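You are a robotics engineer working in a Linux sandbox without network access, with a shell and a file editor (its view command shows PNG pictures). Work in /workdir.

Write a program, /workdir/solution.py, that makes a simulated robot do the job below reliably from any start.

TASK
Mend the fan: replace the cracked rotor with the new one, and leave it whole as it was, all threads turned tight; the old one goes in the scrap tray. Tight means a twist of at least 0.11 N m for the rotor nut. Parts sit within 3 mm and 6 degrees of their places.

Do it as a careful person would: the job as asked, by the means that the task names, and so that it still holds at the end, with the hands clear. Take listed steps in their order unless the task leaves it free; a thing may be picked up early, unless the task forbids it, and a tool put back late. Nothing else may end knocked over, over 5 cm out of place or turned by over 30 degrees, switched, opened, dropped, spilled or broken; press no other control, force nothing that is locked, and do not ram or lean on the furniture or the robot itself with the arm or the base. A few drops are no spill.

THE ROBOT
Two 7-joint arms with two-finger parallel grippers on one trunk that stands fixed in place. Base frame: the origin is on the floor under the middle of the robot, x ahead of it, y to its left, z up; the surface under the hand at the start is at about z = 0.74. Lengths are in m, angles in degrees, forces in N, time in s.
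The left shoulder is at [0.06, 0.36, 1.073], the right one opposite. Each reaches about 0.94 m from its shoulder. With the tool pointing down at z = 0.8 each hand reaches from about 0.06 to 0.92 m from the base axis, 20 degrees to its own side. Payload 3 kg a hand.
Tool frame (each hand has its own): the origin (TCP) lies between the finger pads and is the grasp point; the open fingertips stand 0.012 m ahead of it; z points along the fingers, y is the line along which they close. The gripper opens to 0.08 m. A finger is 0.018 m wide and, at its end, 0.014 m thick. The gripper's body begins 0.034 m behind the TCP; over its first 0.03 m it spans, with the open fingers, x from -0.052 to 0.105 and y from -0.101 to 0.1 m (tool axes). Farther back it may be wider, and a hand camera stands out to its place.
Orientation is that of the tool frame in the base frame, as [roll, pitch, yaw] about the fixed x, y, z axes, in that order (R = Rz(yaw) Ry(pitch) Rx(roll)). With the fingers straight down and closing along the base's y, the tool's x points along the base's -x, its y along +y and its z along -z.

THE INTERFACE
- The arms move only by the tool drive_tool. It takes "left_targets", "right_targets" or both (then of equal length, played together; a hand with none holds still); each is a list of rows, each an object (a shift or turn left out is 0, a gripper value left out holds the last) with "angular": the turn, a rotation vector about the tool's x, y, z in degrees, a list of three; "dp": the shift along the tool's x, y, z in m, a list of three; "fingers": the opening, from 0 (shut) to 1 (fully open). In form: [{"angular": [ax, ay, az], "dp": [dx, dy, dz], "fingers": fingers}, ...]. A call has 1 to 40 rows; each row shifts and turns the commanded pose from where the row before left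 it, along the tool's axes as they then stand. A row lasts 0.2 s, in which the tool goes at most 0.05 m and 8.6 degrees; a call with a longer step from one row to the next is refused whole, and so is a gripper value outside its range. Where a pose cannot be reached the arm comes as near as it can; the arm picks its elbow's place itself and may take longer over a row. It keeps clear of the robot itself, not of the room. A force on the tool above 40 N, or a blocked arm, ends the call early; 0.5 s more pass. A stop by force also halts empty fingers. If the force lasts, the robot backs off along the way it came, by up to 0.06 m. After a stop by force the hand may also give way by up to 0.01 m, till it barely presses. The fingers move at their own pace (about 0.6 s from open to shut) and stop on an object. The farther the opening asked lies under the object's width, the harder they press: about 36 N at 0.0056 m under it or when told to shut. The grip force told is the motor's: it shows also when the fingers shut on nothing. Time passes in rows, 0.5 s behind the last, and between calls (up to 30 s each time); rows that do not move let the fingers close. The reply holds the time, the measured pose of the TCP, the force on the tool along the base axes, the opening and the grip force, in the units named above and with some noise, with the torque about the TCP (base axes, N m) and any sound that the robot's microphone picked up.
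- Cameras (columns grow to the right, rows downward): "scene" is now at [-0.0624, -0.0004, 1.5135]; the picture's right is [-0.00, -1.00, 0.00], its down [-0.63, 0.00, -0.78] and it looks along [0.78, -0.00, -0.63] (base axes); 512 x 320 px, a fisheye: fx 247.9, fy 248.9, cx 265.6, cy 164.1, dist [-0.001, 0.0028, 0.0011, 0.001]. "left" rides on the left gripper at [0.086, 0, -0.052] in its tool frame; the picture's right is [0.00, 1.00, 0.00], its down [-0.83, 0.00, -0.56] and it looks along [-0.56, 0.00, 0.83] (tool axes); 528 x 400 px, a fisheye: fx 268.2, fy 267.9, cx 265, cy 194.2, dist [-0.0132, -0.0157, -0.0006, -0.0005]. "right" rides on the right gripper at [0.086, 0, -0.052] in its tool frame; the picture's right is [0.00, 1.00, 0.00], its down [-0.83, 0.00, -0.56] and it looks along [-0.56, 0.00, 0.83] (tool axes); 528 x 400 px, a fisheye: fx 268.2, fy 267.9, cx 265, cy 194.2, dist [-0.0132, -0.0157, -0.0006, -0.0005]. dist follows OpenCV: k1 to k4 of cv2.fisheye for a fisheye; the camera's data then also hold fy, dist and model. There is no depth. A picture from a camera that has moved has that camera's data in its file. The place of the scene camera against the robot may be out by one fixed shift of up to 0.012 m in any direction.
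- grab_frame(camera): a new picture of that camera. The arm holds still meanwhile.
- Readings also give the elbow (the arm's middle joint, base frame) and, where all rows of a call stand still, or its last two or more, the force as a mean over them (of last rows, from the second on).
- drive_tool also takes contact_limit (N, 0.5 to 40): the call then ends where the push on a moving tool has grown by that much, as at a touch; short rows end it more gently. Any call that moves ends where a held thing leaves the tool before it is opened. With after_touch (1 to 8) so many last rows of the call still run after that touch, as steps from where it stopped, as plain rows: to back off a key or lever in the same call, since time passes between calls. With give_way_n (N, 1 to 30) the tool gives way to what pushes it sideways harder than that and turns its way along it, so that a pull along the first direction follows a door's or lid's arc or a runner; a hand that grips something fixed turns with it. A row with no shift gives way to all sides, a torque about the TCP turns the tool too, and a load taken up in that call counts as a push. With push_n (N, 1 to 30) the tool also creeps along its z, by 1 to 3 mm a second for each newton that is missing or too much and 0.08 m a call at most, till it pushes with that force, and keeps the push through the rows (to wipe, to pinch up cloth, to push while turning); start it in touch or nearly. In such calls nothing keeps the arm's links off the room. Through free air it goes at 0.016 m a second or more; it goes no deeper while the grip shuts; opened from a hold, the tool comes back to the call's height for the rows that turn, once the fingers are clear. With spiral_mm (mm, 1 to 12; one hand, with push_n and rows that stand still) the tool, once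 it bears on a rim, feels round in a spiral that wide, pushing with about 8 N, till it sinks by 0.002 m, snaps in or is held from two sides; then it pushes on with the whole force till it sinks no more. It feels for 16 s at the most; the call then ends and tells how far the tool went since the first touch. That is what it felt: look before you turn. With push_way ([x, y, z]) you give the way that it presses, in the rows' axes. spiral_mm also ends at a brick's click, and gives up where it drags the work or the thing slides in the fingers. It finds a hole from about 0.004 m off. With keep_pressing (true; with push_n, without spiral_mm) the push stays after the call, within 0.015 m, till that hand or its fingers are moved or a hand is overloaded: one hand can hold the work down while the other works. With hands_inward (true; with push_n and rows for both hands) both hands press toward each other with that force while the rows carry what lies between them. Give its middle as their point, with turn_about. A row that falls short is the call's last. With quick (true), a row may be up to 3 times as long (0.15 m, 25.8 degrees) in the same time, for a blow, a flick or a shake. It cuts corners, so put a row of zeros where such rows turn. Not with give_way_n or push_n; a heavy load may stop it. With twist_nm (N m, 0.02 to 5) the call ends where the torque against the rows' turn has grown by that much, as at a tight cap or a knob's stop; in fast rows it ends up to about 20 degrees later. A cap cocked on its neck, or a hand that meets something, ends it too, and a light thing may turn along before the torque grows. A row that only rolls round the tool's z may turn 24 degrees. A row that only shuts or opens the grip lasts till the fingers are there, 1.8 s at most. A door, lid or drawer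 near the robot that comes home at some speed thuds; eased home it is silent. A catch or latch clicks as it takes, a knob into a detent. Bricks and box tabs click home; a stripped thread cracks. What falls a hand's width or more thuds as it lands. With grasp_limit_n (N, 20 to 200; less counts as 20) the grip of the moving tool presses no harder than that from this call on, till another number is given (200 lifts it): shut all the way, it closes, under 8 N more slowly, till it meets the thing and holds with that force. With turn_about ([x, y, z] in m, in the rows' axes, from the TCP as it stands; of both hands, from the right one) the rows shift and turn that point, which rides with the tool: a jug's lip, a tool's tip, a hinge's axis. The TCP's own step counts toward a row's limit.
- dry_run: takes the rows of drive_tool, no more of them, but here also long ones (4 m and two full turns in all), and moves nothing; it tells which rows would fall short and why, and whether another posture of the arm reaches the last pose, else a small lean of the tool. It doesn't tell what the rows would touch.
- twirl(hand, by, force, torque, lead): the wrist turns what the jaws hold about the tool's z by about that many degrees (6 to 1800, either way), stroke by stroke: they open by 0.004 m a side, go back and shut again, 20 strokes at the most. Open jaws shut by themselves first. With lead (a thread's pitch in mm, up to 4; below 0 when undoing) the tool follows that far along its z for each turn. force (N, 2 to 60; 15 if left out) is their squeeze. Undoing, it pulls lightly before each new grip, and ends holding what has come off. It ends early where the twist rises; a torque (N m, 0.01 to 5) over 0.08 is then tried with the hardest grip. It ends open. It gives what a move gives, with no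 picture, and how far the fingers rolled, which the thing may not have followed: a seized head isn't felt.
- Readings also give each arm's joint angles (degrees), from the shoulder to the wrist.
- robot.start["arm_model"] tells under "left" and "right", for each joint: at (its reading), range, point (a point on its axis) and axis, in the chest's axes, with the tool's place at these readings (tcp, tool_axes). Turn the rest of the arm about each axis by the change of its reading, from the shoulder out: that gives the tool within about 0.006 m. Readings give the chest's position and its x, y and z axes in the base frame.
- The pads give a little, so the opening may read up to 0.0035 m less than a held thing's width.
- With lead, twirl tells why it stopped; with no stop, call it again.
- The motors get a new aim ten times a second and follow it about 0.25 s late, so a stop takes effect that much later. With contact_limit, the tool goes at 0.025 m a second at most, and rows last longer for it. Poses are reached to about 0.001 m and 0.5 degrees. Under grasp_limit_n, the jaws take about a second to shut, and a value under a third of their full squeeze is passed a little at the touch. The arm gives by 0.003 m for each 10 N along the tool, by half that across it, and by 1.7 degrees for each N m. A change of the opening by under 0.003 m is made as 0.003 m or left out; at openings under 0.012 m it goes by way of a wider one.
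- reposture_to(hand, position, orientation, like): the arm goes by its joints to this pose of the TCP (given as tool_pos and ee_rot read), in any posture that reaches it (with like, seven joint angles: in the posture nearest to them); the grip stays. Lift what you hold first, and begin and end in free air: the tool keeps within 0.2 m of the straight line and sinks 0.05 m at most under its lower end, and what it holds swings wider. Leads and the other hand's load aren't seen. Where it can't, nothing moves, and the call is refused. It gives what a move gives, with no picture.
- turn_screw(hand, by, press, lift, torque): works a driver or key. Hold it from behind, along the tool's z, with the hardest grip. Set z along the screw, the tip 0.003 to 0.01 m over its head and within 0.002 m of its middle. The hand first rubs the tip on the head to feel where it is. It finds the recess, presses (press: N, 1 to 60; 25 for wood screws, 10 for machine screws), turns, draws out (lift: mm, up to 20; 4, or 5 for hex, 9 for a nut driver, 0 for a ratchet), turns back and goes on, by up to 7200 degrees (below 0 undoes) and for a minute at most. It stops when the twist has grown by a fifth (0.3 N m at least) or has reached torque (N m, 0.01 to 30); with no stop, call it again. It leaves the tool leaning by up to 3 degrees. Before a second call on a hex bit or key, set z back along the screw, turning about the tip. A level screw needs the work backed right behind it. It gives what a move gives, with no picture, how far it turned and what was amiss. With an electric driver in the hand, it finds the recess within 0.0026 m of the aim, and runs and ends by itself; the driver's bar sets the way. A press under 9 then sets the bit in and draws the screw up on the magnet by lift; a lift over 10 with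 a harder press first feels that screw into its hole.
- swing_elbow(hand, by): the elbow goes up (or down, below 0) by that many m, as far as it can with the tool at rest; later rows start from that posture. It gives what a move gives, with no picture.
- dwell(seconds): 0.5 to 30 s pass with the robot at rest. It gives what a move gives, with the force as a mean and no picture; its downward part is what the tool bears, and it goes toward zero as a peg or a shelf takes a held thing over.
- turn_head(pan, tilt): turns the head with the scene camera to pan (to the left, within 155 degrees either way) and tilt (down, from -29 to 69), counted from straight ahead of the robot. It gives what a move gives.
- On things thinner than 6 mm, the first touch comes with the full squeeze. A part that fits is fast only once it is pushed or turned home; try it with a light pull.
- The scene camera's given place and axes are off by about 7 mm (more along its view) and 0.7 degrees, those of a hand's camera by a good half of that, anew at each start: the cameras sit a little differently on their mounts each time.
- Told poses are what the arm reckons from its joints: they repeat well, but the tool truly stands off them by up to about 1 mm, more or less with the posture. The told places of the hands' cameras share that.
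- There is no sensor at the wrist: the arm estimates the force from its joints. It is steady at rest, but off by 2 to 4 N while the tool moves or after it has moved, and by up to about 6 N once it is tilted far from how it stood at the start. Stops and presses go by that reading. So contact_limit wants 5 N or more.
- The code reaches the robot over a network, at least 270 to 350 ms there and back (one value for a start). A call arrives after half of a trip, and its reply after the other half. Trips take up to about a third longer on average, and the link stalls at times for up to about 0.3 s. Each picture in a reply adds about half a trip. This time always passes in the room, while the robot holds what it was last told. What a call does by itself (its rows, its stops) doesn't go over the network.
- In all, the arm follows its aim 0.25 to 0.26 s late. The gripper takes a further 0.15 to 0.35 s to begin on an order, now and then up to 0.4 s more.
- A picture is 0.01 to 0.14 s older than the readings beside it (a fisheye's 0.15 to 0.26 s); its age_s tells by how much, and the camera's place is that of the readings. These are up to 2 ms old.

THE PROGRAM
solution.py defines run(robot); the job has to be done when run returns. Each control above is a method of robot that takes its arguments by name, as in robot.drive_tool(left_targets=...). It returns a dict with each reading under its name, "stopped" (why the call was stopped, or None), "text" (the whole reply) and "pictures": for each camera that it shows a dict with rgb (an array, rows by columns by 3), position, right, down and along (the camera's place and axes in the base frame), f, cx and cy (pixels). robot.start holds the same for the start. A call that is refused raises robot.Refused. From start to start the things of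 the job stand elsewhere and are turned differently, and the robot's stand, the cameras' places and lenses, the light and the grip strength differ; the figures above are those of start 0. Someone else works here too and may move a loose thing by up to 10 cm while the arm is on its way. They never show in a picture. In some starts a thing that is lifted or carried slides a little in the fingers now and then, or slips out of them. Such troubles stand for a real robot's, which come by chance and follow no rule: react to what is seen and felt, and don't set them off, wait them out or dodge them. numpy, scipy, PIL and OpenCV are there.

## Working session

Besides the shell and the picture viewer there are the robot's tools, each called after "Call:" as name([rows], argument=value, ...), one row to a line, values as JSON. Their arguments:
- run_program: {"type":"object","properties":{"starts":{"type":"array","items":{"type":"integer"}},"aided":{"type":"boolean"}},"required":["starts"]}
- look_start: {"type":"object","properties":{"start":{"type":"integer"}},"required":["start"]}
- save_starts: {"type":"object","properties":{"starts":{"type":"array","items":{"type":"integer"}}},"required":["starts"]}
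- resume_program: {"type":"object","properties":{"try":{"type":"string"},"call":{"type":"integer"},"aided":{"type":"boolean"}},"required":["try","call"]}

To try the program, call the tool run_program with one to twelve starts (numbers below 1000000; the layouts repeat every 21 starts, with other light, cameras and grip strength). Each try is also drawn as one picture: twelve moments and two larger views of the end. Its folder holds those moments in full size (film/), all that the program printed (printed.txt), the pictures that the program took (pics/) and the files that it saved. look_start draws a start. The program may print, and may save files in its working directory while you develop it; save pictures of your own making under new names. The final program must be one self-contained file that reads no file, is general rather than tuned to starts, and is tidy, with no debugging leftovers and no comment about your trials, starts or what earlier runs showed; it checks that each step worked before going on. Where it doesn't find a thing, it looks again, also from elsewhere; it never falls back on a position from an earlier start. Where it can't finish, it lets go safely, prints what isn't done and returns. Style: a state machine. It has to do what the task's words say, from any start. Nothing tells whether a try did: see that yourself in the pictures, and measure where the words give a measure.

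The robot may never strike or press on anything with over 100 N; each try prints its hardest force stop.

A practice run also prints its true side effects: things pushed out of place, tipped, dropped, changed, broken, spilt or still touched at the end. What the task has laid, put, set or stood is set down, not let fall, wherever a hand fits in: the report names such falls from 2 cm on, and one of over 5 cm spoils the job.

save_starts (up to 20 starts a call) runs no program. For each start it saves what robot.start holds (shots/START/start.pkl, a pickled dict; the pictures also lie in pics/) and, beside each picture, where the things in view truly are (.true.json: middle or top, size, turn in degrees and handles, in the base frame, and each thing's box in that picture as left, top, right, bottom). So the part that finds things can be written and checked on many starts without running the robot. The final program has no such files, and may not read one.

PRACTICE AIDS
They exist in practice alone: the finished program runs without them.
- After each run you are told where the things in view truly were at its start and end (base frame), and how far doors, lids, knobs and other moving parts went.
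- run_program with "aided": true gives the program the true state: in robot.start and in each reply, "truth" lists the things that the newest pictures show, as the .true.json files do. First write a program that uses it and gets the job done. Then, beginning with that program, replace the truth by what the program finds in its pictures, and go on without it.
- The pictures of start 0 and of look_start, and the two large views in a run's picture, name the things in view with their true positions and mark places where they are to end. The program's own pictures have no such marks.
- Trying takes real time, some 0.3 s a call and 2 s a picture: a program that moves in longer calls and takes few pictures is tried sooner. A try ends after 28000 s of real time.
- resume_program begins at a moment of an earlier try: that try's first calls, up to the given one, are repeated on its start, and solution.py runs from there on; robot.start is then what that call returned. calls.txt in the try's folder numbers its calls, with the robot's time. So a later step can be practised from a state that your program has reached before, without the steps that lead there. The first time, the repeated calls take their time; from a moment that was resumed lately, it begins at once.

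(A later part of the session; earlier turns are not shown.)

```bash
cd /workdir && ls -la . dev tools runs && cat dev/base.py dev/kin.py dev/arm.py
```

```text
.:
total 48
drwxr-xr-x  9 agent agent 4096 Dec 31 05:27 .
drwxr-xr-x 22 root  root  4096 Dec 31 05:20 ..
drwxr-xr-x  2 agent agent 4096 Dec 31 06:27 dev
drwxr-xr-x  2 agent agent 4096 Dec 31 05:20 pics
drwxr-xr-x 13 agent agent 4096 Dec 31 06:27 runs
drwxr-xr-x 42 agent agent 4096 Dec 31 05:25 shots
-rw-r--r--  1 agent agent 9018 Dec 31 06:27 solution.py
drwxr-xr-x  3 agent agent 4096 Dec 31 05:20 start0
drwxr-xr-x  2 agent agent 4096 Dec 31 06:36 tools
drwxr-xr-x  2 agent agent 4096 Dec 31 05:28 view

dev:
total 72
drwxr-xr-x 2 agent agent 4096 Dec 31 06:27 .
drwxr-xr-x 9 agent agent 4096 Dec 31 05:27 ..
-rw-r--r-- 1 agent agent 5804 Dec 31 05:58 arm.py
-rw-r--r-- 1 agent agent 4865 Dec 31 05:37 base.py
-rw-r--r-- 1 agent agent  757 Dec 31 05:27 e1.py
-rw-r--r-- 1 agent agent 2251 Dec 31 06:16 e10.py
-rw-r--r-- 1 agent agent  794 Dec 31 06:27 e11.py
-rw-r--r-- 1 agent agent  887 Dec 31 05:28 e2.py
-rw-r--r-- 1 agent agent  546 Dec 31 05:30 e3.py
-rw-r--r-- 1 agent agent 1180 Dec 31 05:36 e4.py
-rw-r--r-- 1 agent agent 1629 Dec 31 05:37 e5.py
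-rw-r--r-- 1 agent agent  461 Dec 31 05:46 e6.py
-rw-r--r-- 1 agent agent 1834 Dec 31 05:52 e7.py
-rw-r--r-- 1 agent agent 1784 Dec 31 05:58 e8.py
-rw-r--r-- 1 agent agent 1232 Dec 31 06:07 e9.py
-rw-r--r-- 1 agent agent 2420 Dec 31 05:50 kin.py

runs:
total 52
drwxr-xr-x 13 agent agent 4096 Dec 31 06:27 .
drwxr-xr-x  9 agent agent 4096 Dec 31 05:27 ..
drwxr-xr-x  4 agent agent 4096 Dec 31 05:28 003_start0
drwxr-xr-x  4 agent agent 4096 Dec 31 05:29 004_start0
drwxr-xr-x  4 agent agent 4096 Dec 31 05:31 005_start0
drwxr-xr-x  4 agent agent 4096 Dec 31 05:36 006_start0
drwxr-xr-x  4 agent agent 4096 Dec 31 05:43 007_start0
drwxr-xr-x  4 agent agent 4096 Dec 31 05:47 008_start0
drwxr-xr-x  4 agent agent 4096 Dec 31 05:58 009_start0
drwxr-xr-x  4 agent agent 4096 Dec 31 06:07 010_start0
drwxr-xr-x  4 agent agent 4096 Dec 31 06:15 011_start0
drwxr-xr-x  4 agent agent 4096 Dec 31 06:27 012_start0
drwxr-xr-x  4 agent agent 4096 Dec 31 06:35 013_start0

tools:
total 32
drwxr-xr-x 2 agent agent 4096 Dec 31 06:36 .
drwxr-xr-x 9 agent agent 4096 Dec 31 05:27 ..
-rw-r--r-- 1 agent agent  246 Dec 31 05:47 meas.py
-rw-r--r-- 1 agent agent  682 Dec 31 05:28 mont.py
-rw-r--r-- 1 agent agent 2054 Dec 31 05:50 plan1.py
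-rw-r--r-- 1 agent agent 1955 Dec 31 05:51 plan2.py
-rw-r--r-- 1 agent agent 2402 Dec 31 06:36 plan3.py
-rw-r--r-- 1 agent agent  746 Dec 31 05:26 summ.py
import numpy as np, cv2, math, pickle, time
from scipy.spatial.transform import Rotation as Rot

def rays(pic, uv):
    uv = np.atleast_2d(np.asarray(uv, float))
    x = (uv[:, 0] - pic['cx']) / pic['f']; y = (uv[:, 1] - pic['cy']) / pic['fy']
    rd = np.hypot(x, y); k = pic['dist']; th = rd.copy()
    for _ in range(8):
        t2 = th * th
        th = rd / (1 + t2 * (k[0] + t2 * (k[1] + t2 * (k[2] + t2 * k[3]))))
    s = np.sin(th) / np.maximum(rd, 1e-9)
    return (x * s)[:, None] * np.array(pic['right']) + (y * s)[:, None] * np.array(pic['down']) + np.cos(th)[:, None] * np.array(pic['along'])

def project(pic, P):
    d = np.asarray(P, float) - np.array(pic['position'])
    x = d @ np.array(pic['right']); y = d @ np.array(pic['down']); z = d @ np.array(pic['along'])
    r = np.hypot(x, y); th = np.arctan2(r, z); k = pic['dist']; t2 = th * th
    s = th * (1 + t2 * (k[0] + t2 * (k[1] + t2 * (k[2] + t2 * k[3])))) / np.maximum(r, 1e-9)
    return np.stack([pic['cx'] + pic['f'] * x * s, pic['cy'] + pic['fy'] * y * s], -1)

def on_plane(pic, uv, z):
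    d = rays(pic, uv); o = np.array(pic['position'])
    return o + d * ((z - o[2]) / d[:, 2])[:, None]

def down(yaw=0., pitch=0.):
    """fingers down; yaw about base z; pitch>0 leans the fingers forward"""
    return Rot.from_euler('z', yaw, degrees=True) * Rot.from_euler('y', -pitch, degrees=True) * Rot.from_euler('xyz', [180, 0, 180], degrees=True)

class Arm:
    def __init__(s, robot, side):
        s.r = robot; s.side = side; s.take(robot.start); s.sync()
    def sync(s):
        s.cp, s.cR = s.p.copy(), s.R
    def take(s, rep):
        s.rep = rep
        s.p = np.array(rep[s.side + '_tool_pos']); s.R = Rot.from_euler('xyz', rep[s.side + '_ee_rot'], degrees=True)
        s.F = np.array(rep[s.side + '_force']); s.M = np.array(rep[s.side + '_moment']); s.o = rep[s.side + '_opening']
        s.q = rep[s.side + '_joint angles']
        return rep
    def show(s, tag=''):
        print(tag, 't', s.rep['clock'], 'p', s.p, 'rot', s.rep[s.side + '_ee_rot'], 'F', s.F, 'M', s.M, 'o', s.o, 'g', s.rep[s.side + '_grasp_force'])
        extra = [l for l in s.rep['text'].split('\n') if l and not l.startswith(('left_', 'right_', 'chest', 'head', 'clock', 'left joints', 'right joints'))]
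        if extra: print('     ', extra)
    def rows(s, wps, step=0.04, ang=8.0):
        p, R = s.cp, s.cR; out = []
        for wp in wps:
            p1 = p if wp[0] is None else np.array(wp[0], float); R1 = R if wp[1] is None else wp[1]
            rv = (R.inv() * R1).as_rotvec()
            n = max(1, int(np.ceil(max(np.linalg.norm(p1 - p) / step, np.degrees(np.linalg.norm(rv)) / ang))))
            for i in range(n):
                Ri = R * Rot.from_rotvec(rv * i / n)
                row = {'dp': [float(v) for v in Ri.inv().apply((p1 - p) / n)], 'angular': [float(v) for v in np.degrees(rv / n)]}
                if len(wp) > 2 and wp[2] is not None: row['fingers'] = float(wp[2] / 0.08)
                out.append(row)
            p, R = p1, R1
        return out, p, R
    def drive(s, rows, **kw):
        for i in range(0, len(rows), 40):
            s.take(s.r.drive_tool(**{s.side + '_targets': rows[i:i + 40]}, **kw))
            if s.rep['stopped']: break
        return s.rep
    def go(s, p=None, R=None, w=None, step=0.04, ang=8.0, settle=0, **kw):
        rows, p1, R1 = s.rows([(p, R, w)], step, ang)
        s.drive(rows + [{}] * settle, **kw)
        if s.rep['stopped'] and "row's line" in s.rep['stopped']:
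            d = (p1 - s.cp) / np.linalg.norm(p1 - s.cp); s.cp = s.cp + d * ((s.p - s.cp) @ d)
        elif s.rep['stopped'] or 'out of reach' in s.rep['text']: s.sync()
        else: s.cp, s.cR = p1, R1
        return s.rep
    def dz(s, d, **kw):
        return s.go(s.cp + [0, 0, d], **kw)
    def z(s, z, **kw):
        return s.go([s.cp[0], s.cp[1], z], **kw)
    def grip(s, w, **kw):
        return s.drive([{'fingers': float(w / 0.08)}], **kw)
    def look(s):
        rep = s.r.grab_frame(camera=s.side)
        return rep['pictures'][s.side]
    def cam_to(s, c, R, **kw):
        return s.go(np.array(c) - R.apply([0.086, 0, -0.052]), R, **kw)
    def tr(s, *names):
        rep = s.r.grab_frame(camera=s.side)
        print('   TRUTH', [(t['name'][-9:], t['centre'], t['yaw'], t['tilt']) for t in rep['truth'] if 'centre' in t and (not names or any(n in t['name'] for n in names))])
        return rep

def thing(rep, name):
    return [t for t in rep['truth'] if t['name'] == name and 'centre' in t]

def aim(az, el, roll):
    return down(az, 90 - el) * Rot.from_euler('z', roll, degrees=True)
def dry(A, p, R):
    rows, _, _ = A.rows([(p, R)], 0.1, 20)
    r = A.r.dry_run(**{A.side + '_targets': rows})
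    print('DRY', np.round(p, 3), r['text'])
def pol(r, a): return np.array([r * math.cos(math.radians(a)), r * math.sin(math.radians(a)), 0])
import math
import numpy as np
from scipy.spatial.transform import Rotation as Rot

UP = np.array([0.0, 0.0, 1.0])
SHOULDER = {'left': np.array([0.06, 0.36, 1.073]), 'right': np.array([0.06, -0.36, 1.073])}
FINGERS_DOWN = np.diag([-1.0, 1.0, -1.0])

def unit(v):
    return v / np.maximum(np.linalg.norm(v, axis=-1, keepdims=True), 1e-9)
def polar(r, a, z=0.0):
    return np.array([r * math.cos(math.radians(a)), r * math.sin(math.radians(a)), z])
def bearing(v):
    return math.degrees(math.atan2(v[1], v[0]))
def wrap(a, period=360.0):
    return (a + period / 2) % period - period / 2
def turn(axis, degrees):
    return Rot.from_euler(axis, degrees, degrees=True).as_matrix()
def attitude(yaw=0.0, lean=0.0, roll=0.0):
    return Rot.from_euler('ZYZ', [yaw, -lean, roll], degrees=True).as_matrix() @ FINGERS_DOWN

def posture(side, p, R):
    S = SHOULDER[side]; z = R[:, 2]
    flange = p - 0.207 * z
    back = unit(S - flange)
    for _ in range(3):
        offset = unit(back - (back @ z) * z)
        W = flange + 0.088 * offset
        span = np.linalg.norm(S - W); line = (S - W) / span
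        rise = math.acos(min(1.0, (span ** 2 + 0.3928 ** 2 - 0.3266 ** 2) / (2 * span * 0.3928))) + math.radians(12.1)
        back = line * math.cos(rise) + unit(UP - line[2] * line) * math.sin(rise)
    roll = math.degrees(math.atan2(offset @ R[:, 1], offset @ R[:, 0])) * (1 if side == 'left' else -1)
    bend = math.degrees(math.acos(np.clip(-back @ z, -1, 1)))
    return W, back, span, bend, wrap(roll + 45) - 45

HAND = np.array([(0, y, z, 0.027) for y in np.linspace(-0.08, 0.08, 7) for z in (-0.056, -0.085)]
    + [(0, y, -0.025, 0.018) for y in (-0.022, 0.022)]
    + [(x, y, -0.122, 0.025) for x in (-0.015, 0.015) for y in (-0.07, 0.07)]
    + [(0.093, 0, -0.063, 0.021), (0.06, 0, -0.08, 0.015), (-0.032, 0, -0.062, 0.028)]
    + [(0, 0, z, 0.048) for z in (-0.13, -0.17, -0.21, -0.25)])

def balls(side, p, R):
    W, back, *_ = posture(side, p, R)
    hand = np.column_stack([p + HAND[:, :3] @ R.T, HAND[:, 3]])
    inward = unit(np.cross(back, R[:, 2])) * (1 if side == 'left' else -1)
    arm = [(*(W + back * d), 0.056) for d in np.arange(0, 0.3, 0.05)]
    arm += [(*(W + back * d + inward * 0.075), 0.056) for d in np.arange(0, 0.16, 0.05)]
    return np.vstack([hand, arm])

def gap(a, b):
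    return (np.linalg.norm(a[:, None, :3] - b[None, :, :3], axis=2) - a[:, None, 3] - b[None, :, 3]).min()

def route(side, p0, R0, j7, p1, R1, step=0.04, swing=8.0):
    axis = np.cross(R0[:, 2], R1[:, 2])
    tilt = unit(axis) * math.atan2(np.linalg.norm(axis), R0[:, 2] @ R1[:, 2])
    rest = (Rot.from_rotvec(tilt).as_matrix() @ R0).T @ R1
    wanted = (posture(side, p1, R1)[4] - j7) * (-1 if side == 'left' else 1)
    spin = wanted + wrap(bearing(rest[:, 0]) - wanted)
    n = max(1, math.ceil(max(np.linalg.norm(p1 - p0) / step, math.hypot(math.degrees(np.linalg.norm(tilt)), spin) / swing) - 1e-6))
    return [(p0 + (p1 - p0) * t, Rot.from_rotvec(tilt * t).as_matrix() @ R0 @ turn('z', spin * t)) for t in np.arange(1, n + 1) / n]

class Arm:
    def __init__(s, robot, side):
        s.r = robot; s.side = side; s.take(robot.start if side + '_tool_pos' in robot.start else robot.dwell(seconds=0.5)); s.sync()
    def sync(s):
        s.cp, s.cR = s.p.copy(), s.R
    def take(s, rep):
        s.rep = rep
        s.p = np.array(rep[s.side + '_tool_pos']); s.R = Rot.from_euler('xyz', rep[s.side + '_ee_rot'], degrees=True).as_matrix()
        s.F = np.array(rep[s.side + '_force']); s.M = np.array(rep[s.side + '_moment']); s.o = rep[s.side + '_opening']
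        s.q = rep[s.side + '_joint angles']
        extra = [l for l in rep['text'].split('\n') if l and not l.startswith(('left_', 'right_', 'chest', 'head', 'clock', 'left joints', 'right joints', 'stops so far')) and 'changed by as much' not in l]
        if extra: print('   !', rep['clock'], extra)
        return rep
    def show(s, tag='', q=False):
        print(tag, 't', s.rep['clock'], s.p, s.rep[s.side + '_ee_rot'], 'F', s.F, 'Mz', s.M[2], 'o', s.o, 'g', s.rep[s.side + '_grasp_force'], s.q if q else '')
    def rows(s, poses):
        p, R = s.cp, s.cR; out = []
        for p1, R1 in poses:
            out.append({'dp': (R.T @ (p1 - p)).tolist(), 'angular': Rot.from_matrix(R.T @ R1).as_rotvec(degrees=True).tolist()})
            p, R = p1, R1
        return out
    def drive(s, rows, **kw):
        for i in range(0, len(rows), 40):
            s.take(s.r.drive_tool(**{s.side + '_targets': rows[i:i + 40]}, **kw))
            if s.rep['stopped'] or 'out of reach' in s.rep['text']: break
        return s.rep
    def go(s, p=None, R=None, w=None, step=0.04, ang=8.0, settle=0, **kw):
        p1 = s.cp if p is None else np.array(p, float); R1 = s.cR if R is None else R
        rows = s.rows(route(s.side, s.cp, s.cR, s.q[6], p1, R1, step, ang))
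        if w is not None: rows[0]['fingers'] = w / 0.08
        s.drive(rows + [{}] * settle, **kw)
        if s.rep['stopped'] and "row's line" in s.rep['stopped']:
            d = unit(p1 - s.cp); s.cp = s.cp + d * ((s.p - s.cp) @ d)
        elif s.rep['stopped'] or 'out of reach' in s.rep['text']:
            s.sync(); s.show('FAIL', True); raise RuntimeError('blocked')
        else: s.cp, s.cR = p1, R1
        return s.rep
    def dz(s, d, **kw):
        return s.go(s.cp + [0, 0, d], **kw)
    def z(s, z, **kw):
        return s.go([s.cp[0], s.cp[1], z], **kw)
    def grip(s, w, **kw):
        return s.drive([{'fingers': float(w / 0.08)}], **kw)
    def look(s):
        return s.r.grab_frame(camera=s.side)['pictures'][s.side]
    def tr(s, *names):
        rep = s.r.grab_frame(camera=s.side)
        print('   TRUTH', [(t['name'][-9:], t['centre'], t['yaw'], t['tilt']) for t in rep['truth'] if 'centre' in t and (not names or any(n in t['name'] for n in names))])
        return rep

BODY = [i for i in range(len(HAND)) if i not in (14, 15)]
def fan_gap(B, C):
    r = np.hypot(B[:, 0] - C[0], B[:, 1] - C[1]); out = 1
    for rad, top in ((0.019, 0.924), (0.06, 0.911), (0.082, 0.906), (0.11, 0.9)):
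        out = min(out, (np.hypot(np.maximum(r - rad, 0), np.maximum(B[:, 2] - top, 0)) - B[:, 3]).min())
    return out
def holds(C):
    nat = bearing(C - SHOULDER['right']); H = []
    for spot in [polar(0, 0, 0.924)] + [polar(0.065, a, 0.908) for a in range(-220, -59, 20)]:
        for az in nat + np.arange(-60, 61, 15):
            for lean in (30, 40, 50, 60, 70):
                for roll in range(-180, 180, 30):
                    R = attitude(az, lean, roll)
                    p = C + spot - R[:, 2] * 0.012 + UP * (abs(R[2, 0]) * 0.009 + abs(R[2, 1]) * 0.014)
                    W, b, span, bend, j7 = posture('right', p, R)
                    if span > 0.708 or bend < 25 or not -195 < j7 < 105: continue
                    B = balls('right', p, R)
                    if fan_gap(B[BODY], C) < 0.01: continue
                    H.append((spot, az, lean, roll, span, bend, j7, p, R, B))
    return H
def plan(C, th, H):
    best = None
    for d in (0, -9, 9, -18, 18):
      for flip in (0, 180):
        for lean in (0, -5, 5, -10, 10, -15, 15):
            R = attitude(th + 180 + d + flip, lean); p = C + polar(0.099, th, 0.8955)
            W, b, span, bend, j7 = posture('left', p, R)
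            if span > 0.71 or not -205 < j7 < 112: continue
            B = balls('left', p, R)
            if fan_gap(B[BODY], C) < 0.005: continue
            for h in H:
                g = gap(B, h[-1]); lever = h[0] @ polar(1, th)
                sc = min(g, 0.03) * 1000 + min(lever, 0) * 200 - abs(d) * 0.3 - abs(lean) * 0.5 - max(0, h[4] - 0.68) * 100 + g * 10 - h[2] * 0.05
                if best is None or sc > best[0]: best = (sc, d + flip, lean, g, p, R, h)
    print('plan', th, np.round(best[1:4], 3), best[6][0].round(3), np.round(best[6][1:7], 3))
    return best[4], best[5], best[6][7], best[6][8]
np.set_printoptions(suppress=True, precision=4, linewidth=200)
def trim(A, p=None, R=None):
    p = A.cp.copy() if p is None else np.array(p, float); R = A.cR if R is None else R
    A.drive([{}] * 3); A.sync(); A.go(p, R, settle=3)
    print('   trim', (A.p - p) * 1000, Rot.from_matrix(A.R @ R.T).as_rotvec(degrees=True).round(1))
```

```bash
cd /workdir && cat dev/e7.py && cat tools/plan3.py tools/meas.py tools/mont.py
```

```text
def run(robot):
    L = Arm(robot, 'left'); Rt = Arm(robot, 'right')
    C = np.array([t for t in robot.start['truth'] if t['name'] == 'rotor nut'][0]['centre']) * [1, 1, 0]
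    H = holds(C)
    park = np.array([0.50, -0.32, 1.02])
    Rt.go(park, attitude(), w=0.0)
    for yaw, lean, z in ((0, 0, 1.05), (0, 0, 0.96), (90, 0, 1.0), (0, 25, 1.0), (-90, 0, 1.0), (-180, 0, 1.0)):
        L.go(C + [0, 0, z], attitude(yaw, lean), settle=3); L.look()
    for k, th in enumerate((180, 60, -60)):
        p, R, hp, hR = plan(C, th, H)
        L.go(p + [0, 0, 0.08], R, w=0.026); L.go(p + [0, 0, 0.03], settle=2); L.look()
        L.go(p, step=0.01, settle=2); L.grip(0); L.show('grip', True)
        back = unit(hR[:, 2] * [1, 1, 0])
        Rt.go(hp - back * 0.06 + [-0.02, -0.14, 0.03], hR); Rt.show('pre', True)
        Rt.go(hp - back * 0.04 + [0, 0, 0.02], hR)
        Rt.go(hp + [0, 0, 0.012], step=0.015); Rt.show('over', True)
        Rt.dz(-0.025, step=0.0015, contact_limit=7); Rt.show('touch %.4f' % hp[2])
        Rt.dz(-0.005, step=0.001, settle=2); Rt.show('press')
        robot.grab_frame(camera='scene')
        L.dz(0.012, step=0.001); L.show('pulled'); L.tr('clip', 'desk')
        Rt.dz(0.015, step=0.005); Rt.go(hp - back * 0.04 + [0, 0, 0.02], hR); Rt.go(hp - back * 0.06 + [-0.02, -0.14, 0.03], hR); Rt.go(park, attitude())
        L.go(p + [0, 0, 0.03], settle=2); L.look(); L.z(0.975)
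        put = C + [-0.12 + 0.0 * k, 0.18 + 0.07 * k, 0.975]
        R2 = turn('z', -bearing(-R[:, 0])) @ R
        L.go(put, R2); L.z(0.765)
        L.dz(-0.02, step=0.0015, contact_limit=6); L.show('set'); L.grip(0.032); L.dz(0.04); L.tr('clip'); L.z(0.975)
    for yaw, lean, z in ((90, 0, 1.0), (-90, 0, 1.0), (0, 0, 1.05), (0, 0, 0.97)):
        L.go(C + [0, 0, z], attitude(yaw, lean), w=0.08, settle=2); rep = L.tr('nut')
import sys,time; sys.path.insert(0,'/workdir/dev')
from kin import *
from scipy.spatial.distance import cdist
np.set_printoptions(suppress=True,precision=3,linewidth=200)
def fan_gap(B, C):
    r=np.hypot(B[:,0]-C[0],B[:,1]-C[1]); out=1
    for rad,top in ((0.021,0.924),(0.05,0.912),(0.082,0.909),(0.11,0.9)):
        out=min(out,(np.hypot(np.maximum(r-rad,0),np.maximum(B[:,2]-top,0))-B[:,3]).min())
    return out
body=[i for i in range(len(HAND)) if i not in(14,15)]
Fs=np.arange(10,40,0.25)
def fmax(spots,th):
    m=np.linalg.norm(28*spots[:,None,:2]-Fs[None,:,None]*polar(0.099,th)[:2],axis=2)
    return 10+0.25*(m<=0.134*(42-Fs)).sum(1)
G=float(sys.argv[1])
for C in [(0.71,0.1),(0.76,0.1),(0.71,0.15),(0.76,0.15),(0.71,0.25),(0.76,0.25)]:
    C=np.array([*C,0]); t0=time.time()
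    nat=bearing(C-SHOULDER['right']); H=[]
    for spot in [polar(0,0,0.924)]+[polar(r,a,0.911) for a in range(-180,180,30) for r in (0.042,0.065)]:
        for az in nat+np.arange(-60,61,15):
            for lean in (30,40,50,60,70,78):
                for roll in range(-180,180,30):
                    R=attitude(az,lean,roll)
                    p=C+spot-R[:,2]*0.012+UP*(abs(R[2,0])*0.009+abs(R[2,1])*0.014)
                    W,b,span,bend,j7=posture('right',p,R)
                    if span>0.71 or bend<20 or not -195<j7<105: continue
                    B=balls('right',p,R)
                    if fan_gap(B[body],C)<0.008 or fan_gap(B,C)<-0.003: continue
                    H.append((spot,az,lean,roll,span,bend,j7,B))
    print(C,len(H))
    HB=np.array([h[-1] for h in H]); SP=np.array([h[0] for h in H])
    for th in (180,60,-60,-90,-120,-30,0):
        best=None; fm=fmax(SP,th)
        for d in (0,-18,18,162,180,198):
          for lean in (0,-8,8,-16,16):
                R=attitude(th+180+d,lean); p=C+polar(0.099,th,0.8955)
                W,b,span,bend,j7=posture('left',p,R)
                if span>0.712 or not -207<j7<115: continue
                B=balls('left',p,R)
                if fan_gap(B[body],C)<0.003: continue
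                g=(cdist(HB[:,:,:3].reshape(-1,3),B[:,:3])-B[:,3]).min(1).reshape(len(H),-1)-HB[:,:,3]; g=g.min(1)
                sc=np.where(g>G,fm,0)+g*10-abs(lean)*0.01; i=sc.argmax()
                if best is None or sc[i]>best[0]: best=(sc[i],'F',fm[i],d,lean,'gap',g[i].round(3),SP[i],np.array(H[i][1:7]))
        print('  ',th,*(best[1:] if best else []))
import sys,json; sys.path.insert(0,'/workdir/dev')
from base import *
def load(f):
    d=json.load(open(f[:-4]+'.json')); d={k:(np.array(v) if isinstance(v,list) else v) for k,v in d.items()}
    d['rgb']=cv2.imread(f)[:,:,::-1].copy(); return d
import sys,glob,os
from PIL import Image, ImageDraw
# mont.py out cols scale files...
out,cols,sc=sys.argv[1],int(sys.argv[2]),float(sys.argv[3]); fs=sys.argv[4:]
ims=[Image.open(f).convert('RGB') for f in fs]
ims=[(i.rotate(180) if os.environ.get('ROT') else i) for i in ims]
w=int(max(i.width for i in ims)*sc);h=int(max(i.height for i in ims)*sc)
W=Image.new('RGB',(w*cols,h*((len(ims)+cols-1)//cols)))
for k,(i,f) in enumerate(zip(ims,fs)):
    i=i.resize((int(i.width*sc),int(i.height*sc)),Image.LANCZOS); ImageDraw.Draw(i).text((3,3),'/'.join(f.split('/')[-3:]).replace('pics/',''),fill=(255,255,0))
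    W.paste(i,((k%cols)*w,(k//cols)*h))
W.save('/workdir/view/'+out+'.png')
```

```bash
cd /workdir && ls runs/009_start0/pics runs/01[0-3]_start0/pics runs/006_start0/pics | grep -v json | tr '\n' ' '; cat dev/e8.py dev/e9.py dev/e10.py dev/e11.py; python3 tools/mont.py a 3 1 shots/0/pics/*scene.png shots/0/pics/*left.png shots/0/pics/*right.png shots/4/pics/*scene.png shots/4/pics/*left.png shots/4/pics/*right.png; cat shots/0/pics/000_left.true.json; cat shots/0/pics/000_left.json
```

```text
runs/006_start0/pics: 000_left.png 000_right.png 000_scene.png 002_right.png 005_right.png 007_right.png 024_scene.png  runs/009_start0/pics: 000_left.png 000_right.png 000_scene.png 004_left.png 006_left.png 009_left.png 011_left.png 014_left.png 016_left.png 020_left.png 031_scene.png 033_left.png 041_left.png 050_left.png 056_left.png 067_scene.png 069_left.png 077_left.png 085_left.png 090_left.png 100_scene.png 102_left.png 109_left.png 117_left.png 120_left.png 123_left.png 125_left.png 127_left.png  runs/010_start0/pics: 109_left.png 124_left.png 127_left.png 129_left.png 131_left.png 139_left.png 141_left.png 144_left.png 150_left.png 154_left.png 156_left.png 158_left.png 161_left.png 163_left.png 169_left.png  runs/011_start0/pics: 172_left.png 175_left.png 178_left.png 181_left.png 184_left.png 186_left.png 188_left.png 191_left.png 197_left.png 201_left.png 207_left.png 210_left.png 212_left.png 214_left.png 220_left.png 223_left.png 226_left.png 228_left.png 230_left.png  runs/012_start0/pics: 247_left.png 250_left.png 253_left.png 256_left.png 270_left.png 273_left.png 276_left.png 279_left.png 292_left.png 294_left.png 297_left.png 312_left.png 315_left.png 318_left.png 321_left.png 331_left.png 335_left.png  runs/013_start0/pics: 283_left.png 297_left.png 300_left.png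 302_left.png 315_left.png 333_left.png 357_left.png def run(robot):
    L = Arm(robot, 'left'); Rt = Arm(robot, 'right')
    C = np.array([0.7105, 0.15, 0]); park = np.array([0.50, -0.32, 1.02])
    Rt.dz(-0.005, step=0.001, settle=2); Rt.show('press')
    for i in range(5):
        L.dz(0.0025, step=0.001); L.show('pulled'); print(L.rep['right_force'])
    L.tr('clip', 'desk', 'nut')
    Rt.dz(0.03, step=0.005); Rt.go(Rt.cp + [-0.04, 0.015, 0.0]); Rt.go(Rt.cp + [-0.04, -0.13, 0.01]); Rt.go(park, attitude())
    L.z(0.975); L.go([0.59, 0.47, 0.975], attitude()); L.z(0.765)
    L.dz(-0.02, step=0.0015, contact_limit=6); L.show('set'); L.grip(0.032); L.dz(0.04); L.z(0.975)
    for yaw, lean, z in ((90, 0, 1.0), (-90, 0, 1.0), (0, 0, 1.05), (0, 0, 0.97)):
        L.go(C + [0, 0, z], attitude(yaw, lean), w=0.08, settle=2); rep = L.tr('nut')
    C = np.array([t for t in rep['truth'] if t['name'] == 'rotor nut'][0]['centre']) * [1, 1, 0]
    L.go(C + [0, 0, 0.94], w=0.055); trim(L)
    L.dz(-0.03, step=0.0015, contact_limit=6); L.show('dome'); L.dz(0.002); L.grip(0); L.show('knob'); L.tr('guard')
    L.dz(0.02, step=0.002); L.show('up'); L.tr('guard', 'desk'); L.dz(0.05); L.tr('guard', 'desk')
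    L.go([0.74, 0.43, L.cp[2]]); L.z(0.797); L.dz(-0.03, step=0.0015, contact_limit=6); L.show('set'); L.grip(0.08); L.dz(0.05); L.tr('guard'); L.z(1.0)
    for yaw, lean, z, dx in ((-90, 0, 1.0, 0), (0, 0, 1.05, 0), (0, 0, 0.97, 0), (0, 25, 0.93, -0.02), (0, 0, 0.92, 0)):
        L.go(C + [dx, 0, z], attitude(yaw, lean), settle=2); rep = L.tr('nut')
    C = np.array([t for t in rep['truth'] if t['name'] == 'rotor nut'][0]['centre']) * [1, 1, 0]
    L.go(C + [0, 0, 0.897], w=0.045, step=0.01); trim(L)
    L.take(robot.twirl(hand='left', by=-180, force=30, lead=-1.5)); L.show('twirl', True); L.tr('nut', 'cracked', 'desk')
def run(robot):
    L = Arm(robot, 'left')
    C = np.array([0.739, 0.088, 0])
    for i in range(8):
        L.take(robot.twirl(hand='left', by=-360, force=20, lead=-2)); L.show('twirl', True); L.tr('nut', 'cracked', 'desk')
        if L.o < 0.032: break
    L.sync(); L.dz(0.03, step=0.005); L.tr('nut'); L.go(C + [0, 0, 0.97], attitude()); L.tr('nut', 'cracked')
    L.go([0.59, 0.25, 0.97]); L.z(0.768); L.dz(-0.02, step=0.0015, contact_limit=6); L.show('set'); L.grip(0.06); L.dz(0.04); L.tr('nut'); L.z(0.975)
    L.go(C + [0, 0, 0.975]); L.z(0.915, settle=2); L.tr('cracked')
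    L.go(C + [0, 0, 0.895], attitude(-5), w=0.048, step=0.01); trim(L)
    L.dz(-0.03, step=0.0015, contact_limit=6); L.show('blade'); L.tr('cracked'); L.dz(0.002); L.grip(0); L.show('hub'); L.tr('cracked')
    L.dz(0.04, step=0.003); L.show('up'); L.tr('cracked', 'desk'); L.dz(0.03); L.tr('cracked', 'desk')
    L.go([0.60, -0.08, L.cp[2]]); L.z(0.785); L.dz(-0.03, step=0.0015, contact_limit=6); L.show('set'); L.grip(0.08); L.dz(0.05); L.tr('cracked'); L.z(1.0)
    for yaw, lean, z, dx in ((0, 0, 1.05, 0), (0, 0, 0.97, 0), (0, 25, 0.93, -0.02), (0, 0, 0.92, 0)):
        L.go(C + [dx, 0, z], attitude(yaw, lean), settle=2); rep = L.tr('desk')
def run(robot):
    L = Arm(robot, 'left')
    C = np.array([0.7393, 0.0884, 0])
    L.z(0.97); L.go([0.5997, -0.0796, 0.97], attitude(-5), w=0.055); L.z(0.79); trim(L); L.z(0.7685, step=0.005, settle=1); L.grip(0); L.z(0.95)
    L.go(C + [0, 0, 0.95]); L.z(0.925); trim(L)
    for off in (0.003, 0.002, 0.001):
        L.go(C + [0, off, 0.925], step=0.004, settle=2); L.show('off')
        L.dz(-0.05, step=0.0015, contact_limit=6); L.show('rotor'); L.tr('cracked', 'desk')
        if L.p[2] < 0.885: break
    L.grip(0.055); L.z(0.97, step=0.02); L.tr('cracked', 'desk')
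    L.go([0.5897, 0.2494, 0.97], attitude()); L.z(0.78); trim(L); L.z(0.756, step=0.005, settle=1); L.grip(0); L.z(0.95)
    L.go(C + [0, 0, 0.95], attitude(60)); L.z(0.915); trim(L)
    L.dz(-0.02, step=0.001, contact_limit=6); L.show('nut'); L.tr('nut', 'desk')
    L.take(robot.twirl(hand='left', by=360, force=15, lead=1.25)); L.show('twirl', True); L.tr('nut', 'cracked', 'desk')
    L.take(robot.twirl(hand='left', by=1800, force=15, lead=1.25)); L.show('twirl', True); L.tr('nut', 'cracked', 'desk')
    L.take(robot.twirl(hand='left', by=900, force=15, lead=1.25, torque=0.16)); L.show('twirl', True); L.tr('nut', 'cracked', 'desk')
    print({k: v for k, v in L.rep.items() if not k.startswith(('left', 'right', 'chest', 'truth', 'text'))})
    L.sync(); L.z(0.99, step=0.02); L.go([0.7414, 0.4304, 0.99], attitude(), w=0.06); L.z(0.81); trim(L); L.z(0.7885, step=0.005, settle=1); L.grip(0); L.z(0.98)
    L.go(C + [0, 0, 0.98]); L.z(0.95); trim(L); L.tr('fan')
    L.dz(-0.03, step=0.0015, contact_limit=6); L.show('guard'); L.tr('fan'); L.grip(0.06); L.z(0.98); L.tr('fan', 'nut')
    L.go([0.5896, 0.3292, 0.98], w=0.03); L.z(0.78); trim(L); L.z(0.7545, step=0.005, settle=1); L.grip(0); L.z(0.95)
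    S = C + polar(0.099, 177)
    L.go(S + [0, 0, 0.95]); L.z(0.915); trim(L)
    for off in (0.003, 0.002, 0.001, 0):
        L.go(S + [0, off, 0.915], step=0.004, settle=2); L.show('off')
        L.dz(-0.03, step=0.001, contact_limit=6); L.show('clip'); L.tr('clip', 'desk')
        if L.p[2] < 0.901: break
    for i in range(8):
        L.dz(-0.001, settle=1); L.show('press')
    L.dz(0.006); L.tr('clip', 'desk'); L.grip(0.03); L.dz(0.03); L.tr('clip', 'desk')
def run(robot):
    L = Arm(robot, 'left')
    def sweep(n, d, tag):
        out = []
        for i in range(n):
            L.drive([{'angular': [0, 0, d]}, {}, {}]); out.append((round(L.rep['left_ee_rot'][2], 1), float(L.M[2])))
        print(tag, out)
    trim(L, [0.7398, 0.0891, 0.8945], attitude(-66)); L.tr('nut', 'desk')
    sweep(6, 1.5, 'free cw'); sweep(6, -1.5, 'free ccw')
    for tq in (0.16, 0.25, 0.35):
        L.take(robot.twirl(hand='left', by=40, force=15, lead=1.25, torque=tq)); L.show('twirl %.2f' % tq); L.tr('nut', 'desk')
    L.sync(); L.grip(0)
    sweep(10, 1.0, 'held cw'); L.grip(0.045); L.tr('nut', 'desk'); L.grip(0)
    sweep(14, -1.5, 'held ccw'); L.grip(0.045); L.tr('nut', 'desk'); L.grip(0)
    sweep(20, 1.5, 'held cw'); L.grip(0.045); L.tr('nut', 'desk')
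{"time_s": 0.0, "things": [{"name": "new rotor", "centre": [0.751, -0.03, 0.754], "size": [0.128, 0.136, 0.028], "yaw": 89.0, "tilt": 0, "foot_top_z": [0.74, 0.768], "box": [102, 174, 152, 225]}, {"name": "front fan guard", "centre": [0.699, 0.15, 0.901], "size": [0.195, 0.199, 0.047], "yaw": -90.0, "tilt": 0, "foot_top_z": [0.877, 0.924], "box": [134, 169, 240, 268]}, {"name": "rotor nut", "centre": [0.71, 0.15, 0.891], "size": [0.03, 0.03, 0.022], "yaw": -90.0, "tilt": 0, "foot_top_z": [0.88, 0.902], "box": [170, 221, 190, 237]}, {"name": "guard clip", "centre": [0.611, 0.15, 0.89], "size": [0.016, 0.016, 0.018], "yaw": -90.0, "tilt": 0, "foot_top_z": [0.881, 0.899], "box": [161, 174, 175, 188]}, {"name": "guard clip", "centre": [0.76, 0.064, 0.89], "size": [0.016, 0.016, 0.018], "yaw": -90.0, "tilt": 0, "foot_top_z": [0.881, 0.899], "box": [138, 242, 149, 256]}, {"name": "guard clip", "centre": [0.76, 0.236, 0.89], "size": [0.016, 0.016, 0.018], "yaw": -90.0, "tilt": 0, "foot_top_z": [0.881, 0.899], "box": [227, 247, 237, 260]}, {"name": "cracked rotor", "centre": [0.71, 0.143, 0.866], "size": [0.128, 0.136, 0.028], "yaw": -90.0, "tilt": 0, "foot_top_z": [0.852, 0.88], "box": [146, 189, 217, 248]}, {"name": "scrap tray", "top": [0.805, -0.25, 0.744], "size": [0.16, 0.16], "yaw": -90.0}, {"name": "scrap tray", "centre": [0.805, -0.25, 0.752], "size": [0.17, 0.17, 0.025], "yaw": -90.0, "tilt": 0, "foot_top_z": [0.74, 0.765], "box": [40, 188, 103, 245]}, {"name": "little desk fan", "centre": [0.699, 0.15, 0.816], "size": [0.192, 0.197, 0.152], "yaw": -90.0, "tilt": 0, "foot_top_z": [0.74, 0.892], "box": [139, 152, 239, 260]}]}{"position": [0.4127, 0.2949, 1.2097], "right": [-0.0016, 1.0, -0.0009], "down": [0.8272, 0.0018, 0.5619], "along": [0.5619, 0.0002, -0.8272], "f":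 268.2, "cx": 265.0, "cy": 194.2, "fy": 267.9, "dist": [-0.0132, -0.0157, -0.0006, -0.0005], "model": "fisheye", "age_s": 0.228}
```

View /workdir/view/a.png

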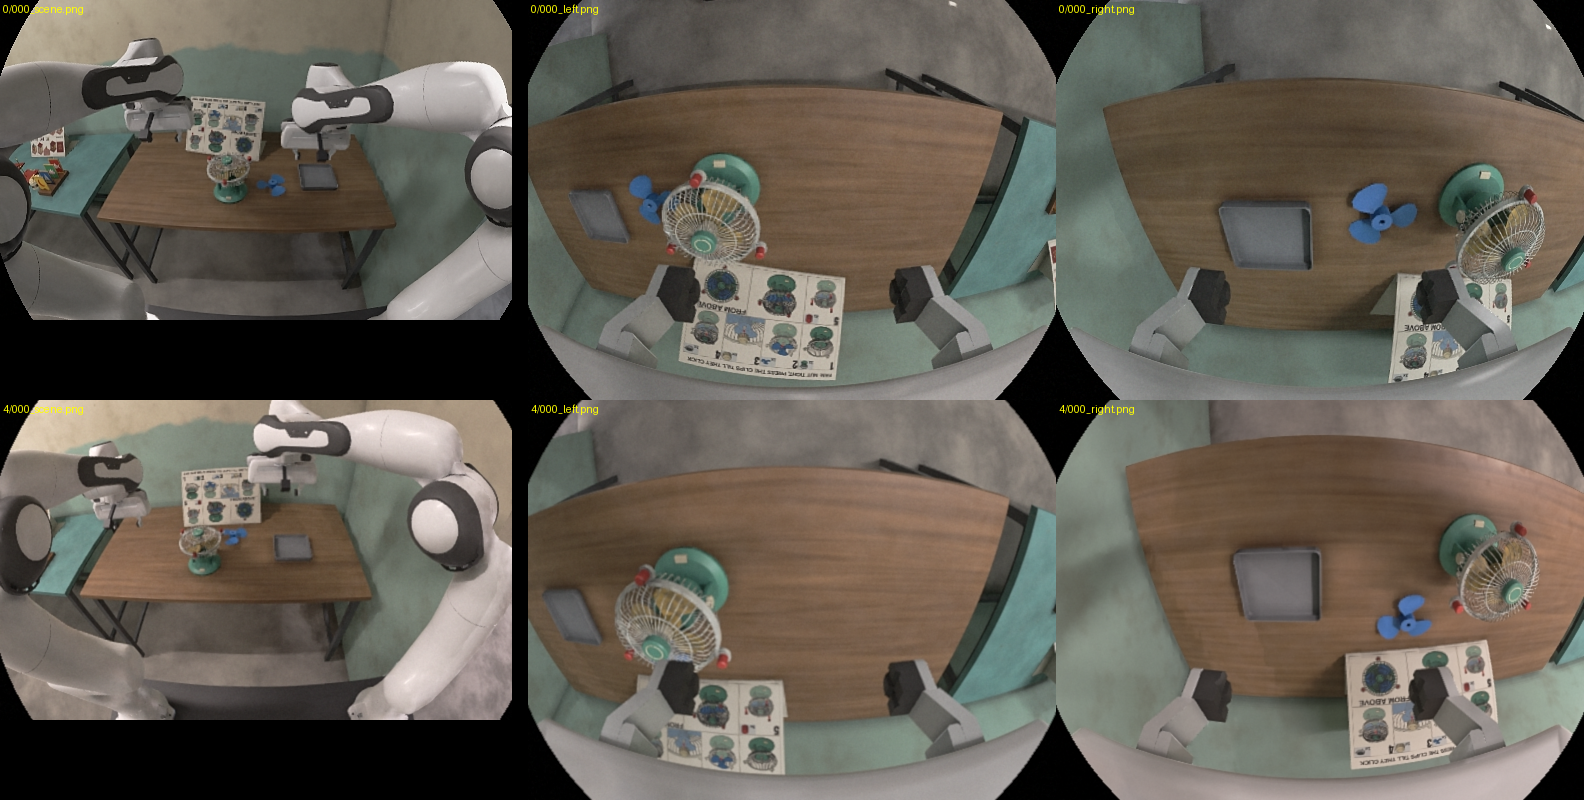

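```bash
cd /workdir && P=runs/009_start0/pics; Q=runs/010_start0/pics; python3 tools/mont.py a 3 1.15 $P/004_left.png $P/006_left.png $P/009_left.png $P/011_left.png $P/020_left.png $P/033_left.png $P/041_left.png $P/050_left.png $P/127_left.png; python3 tools/mont.py b 3 1.15 $Q/139_left.png $Q/144_left.png $Q/150_left.png $Q/154_left.png $Q/156_left.png $Q/158_left.png $Q/161_left.png $Q/163_left.png $Q/169_left.png
```

```text
(no output)
```

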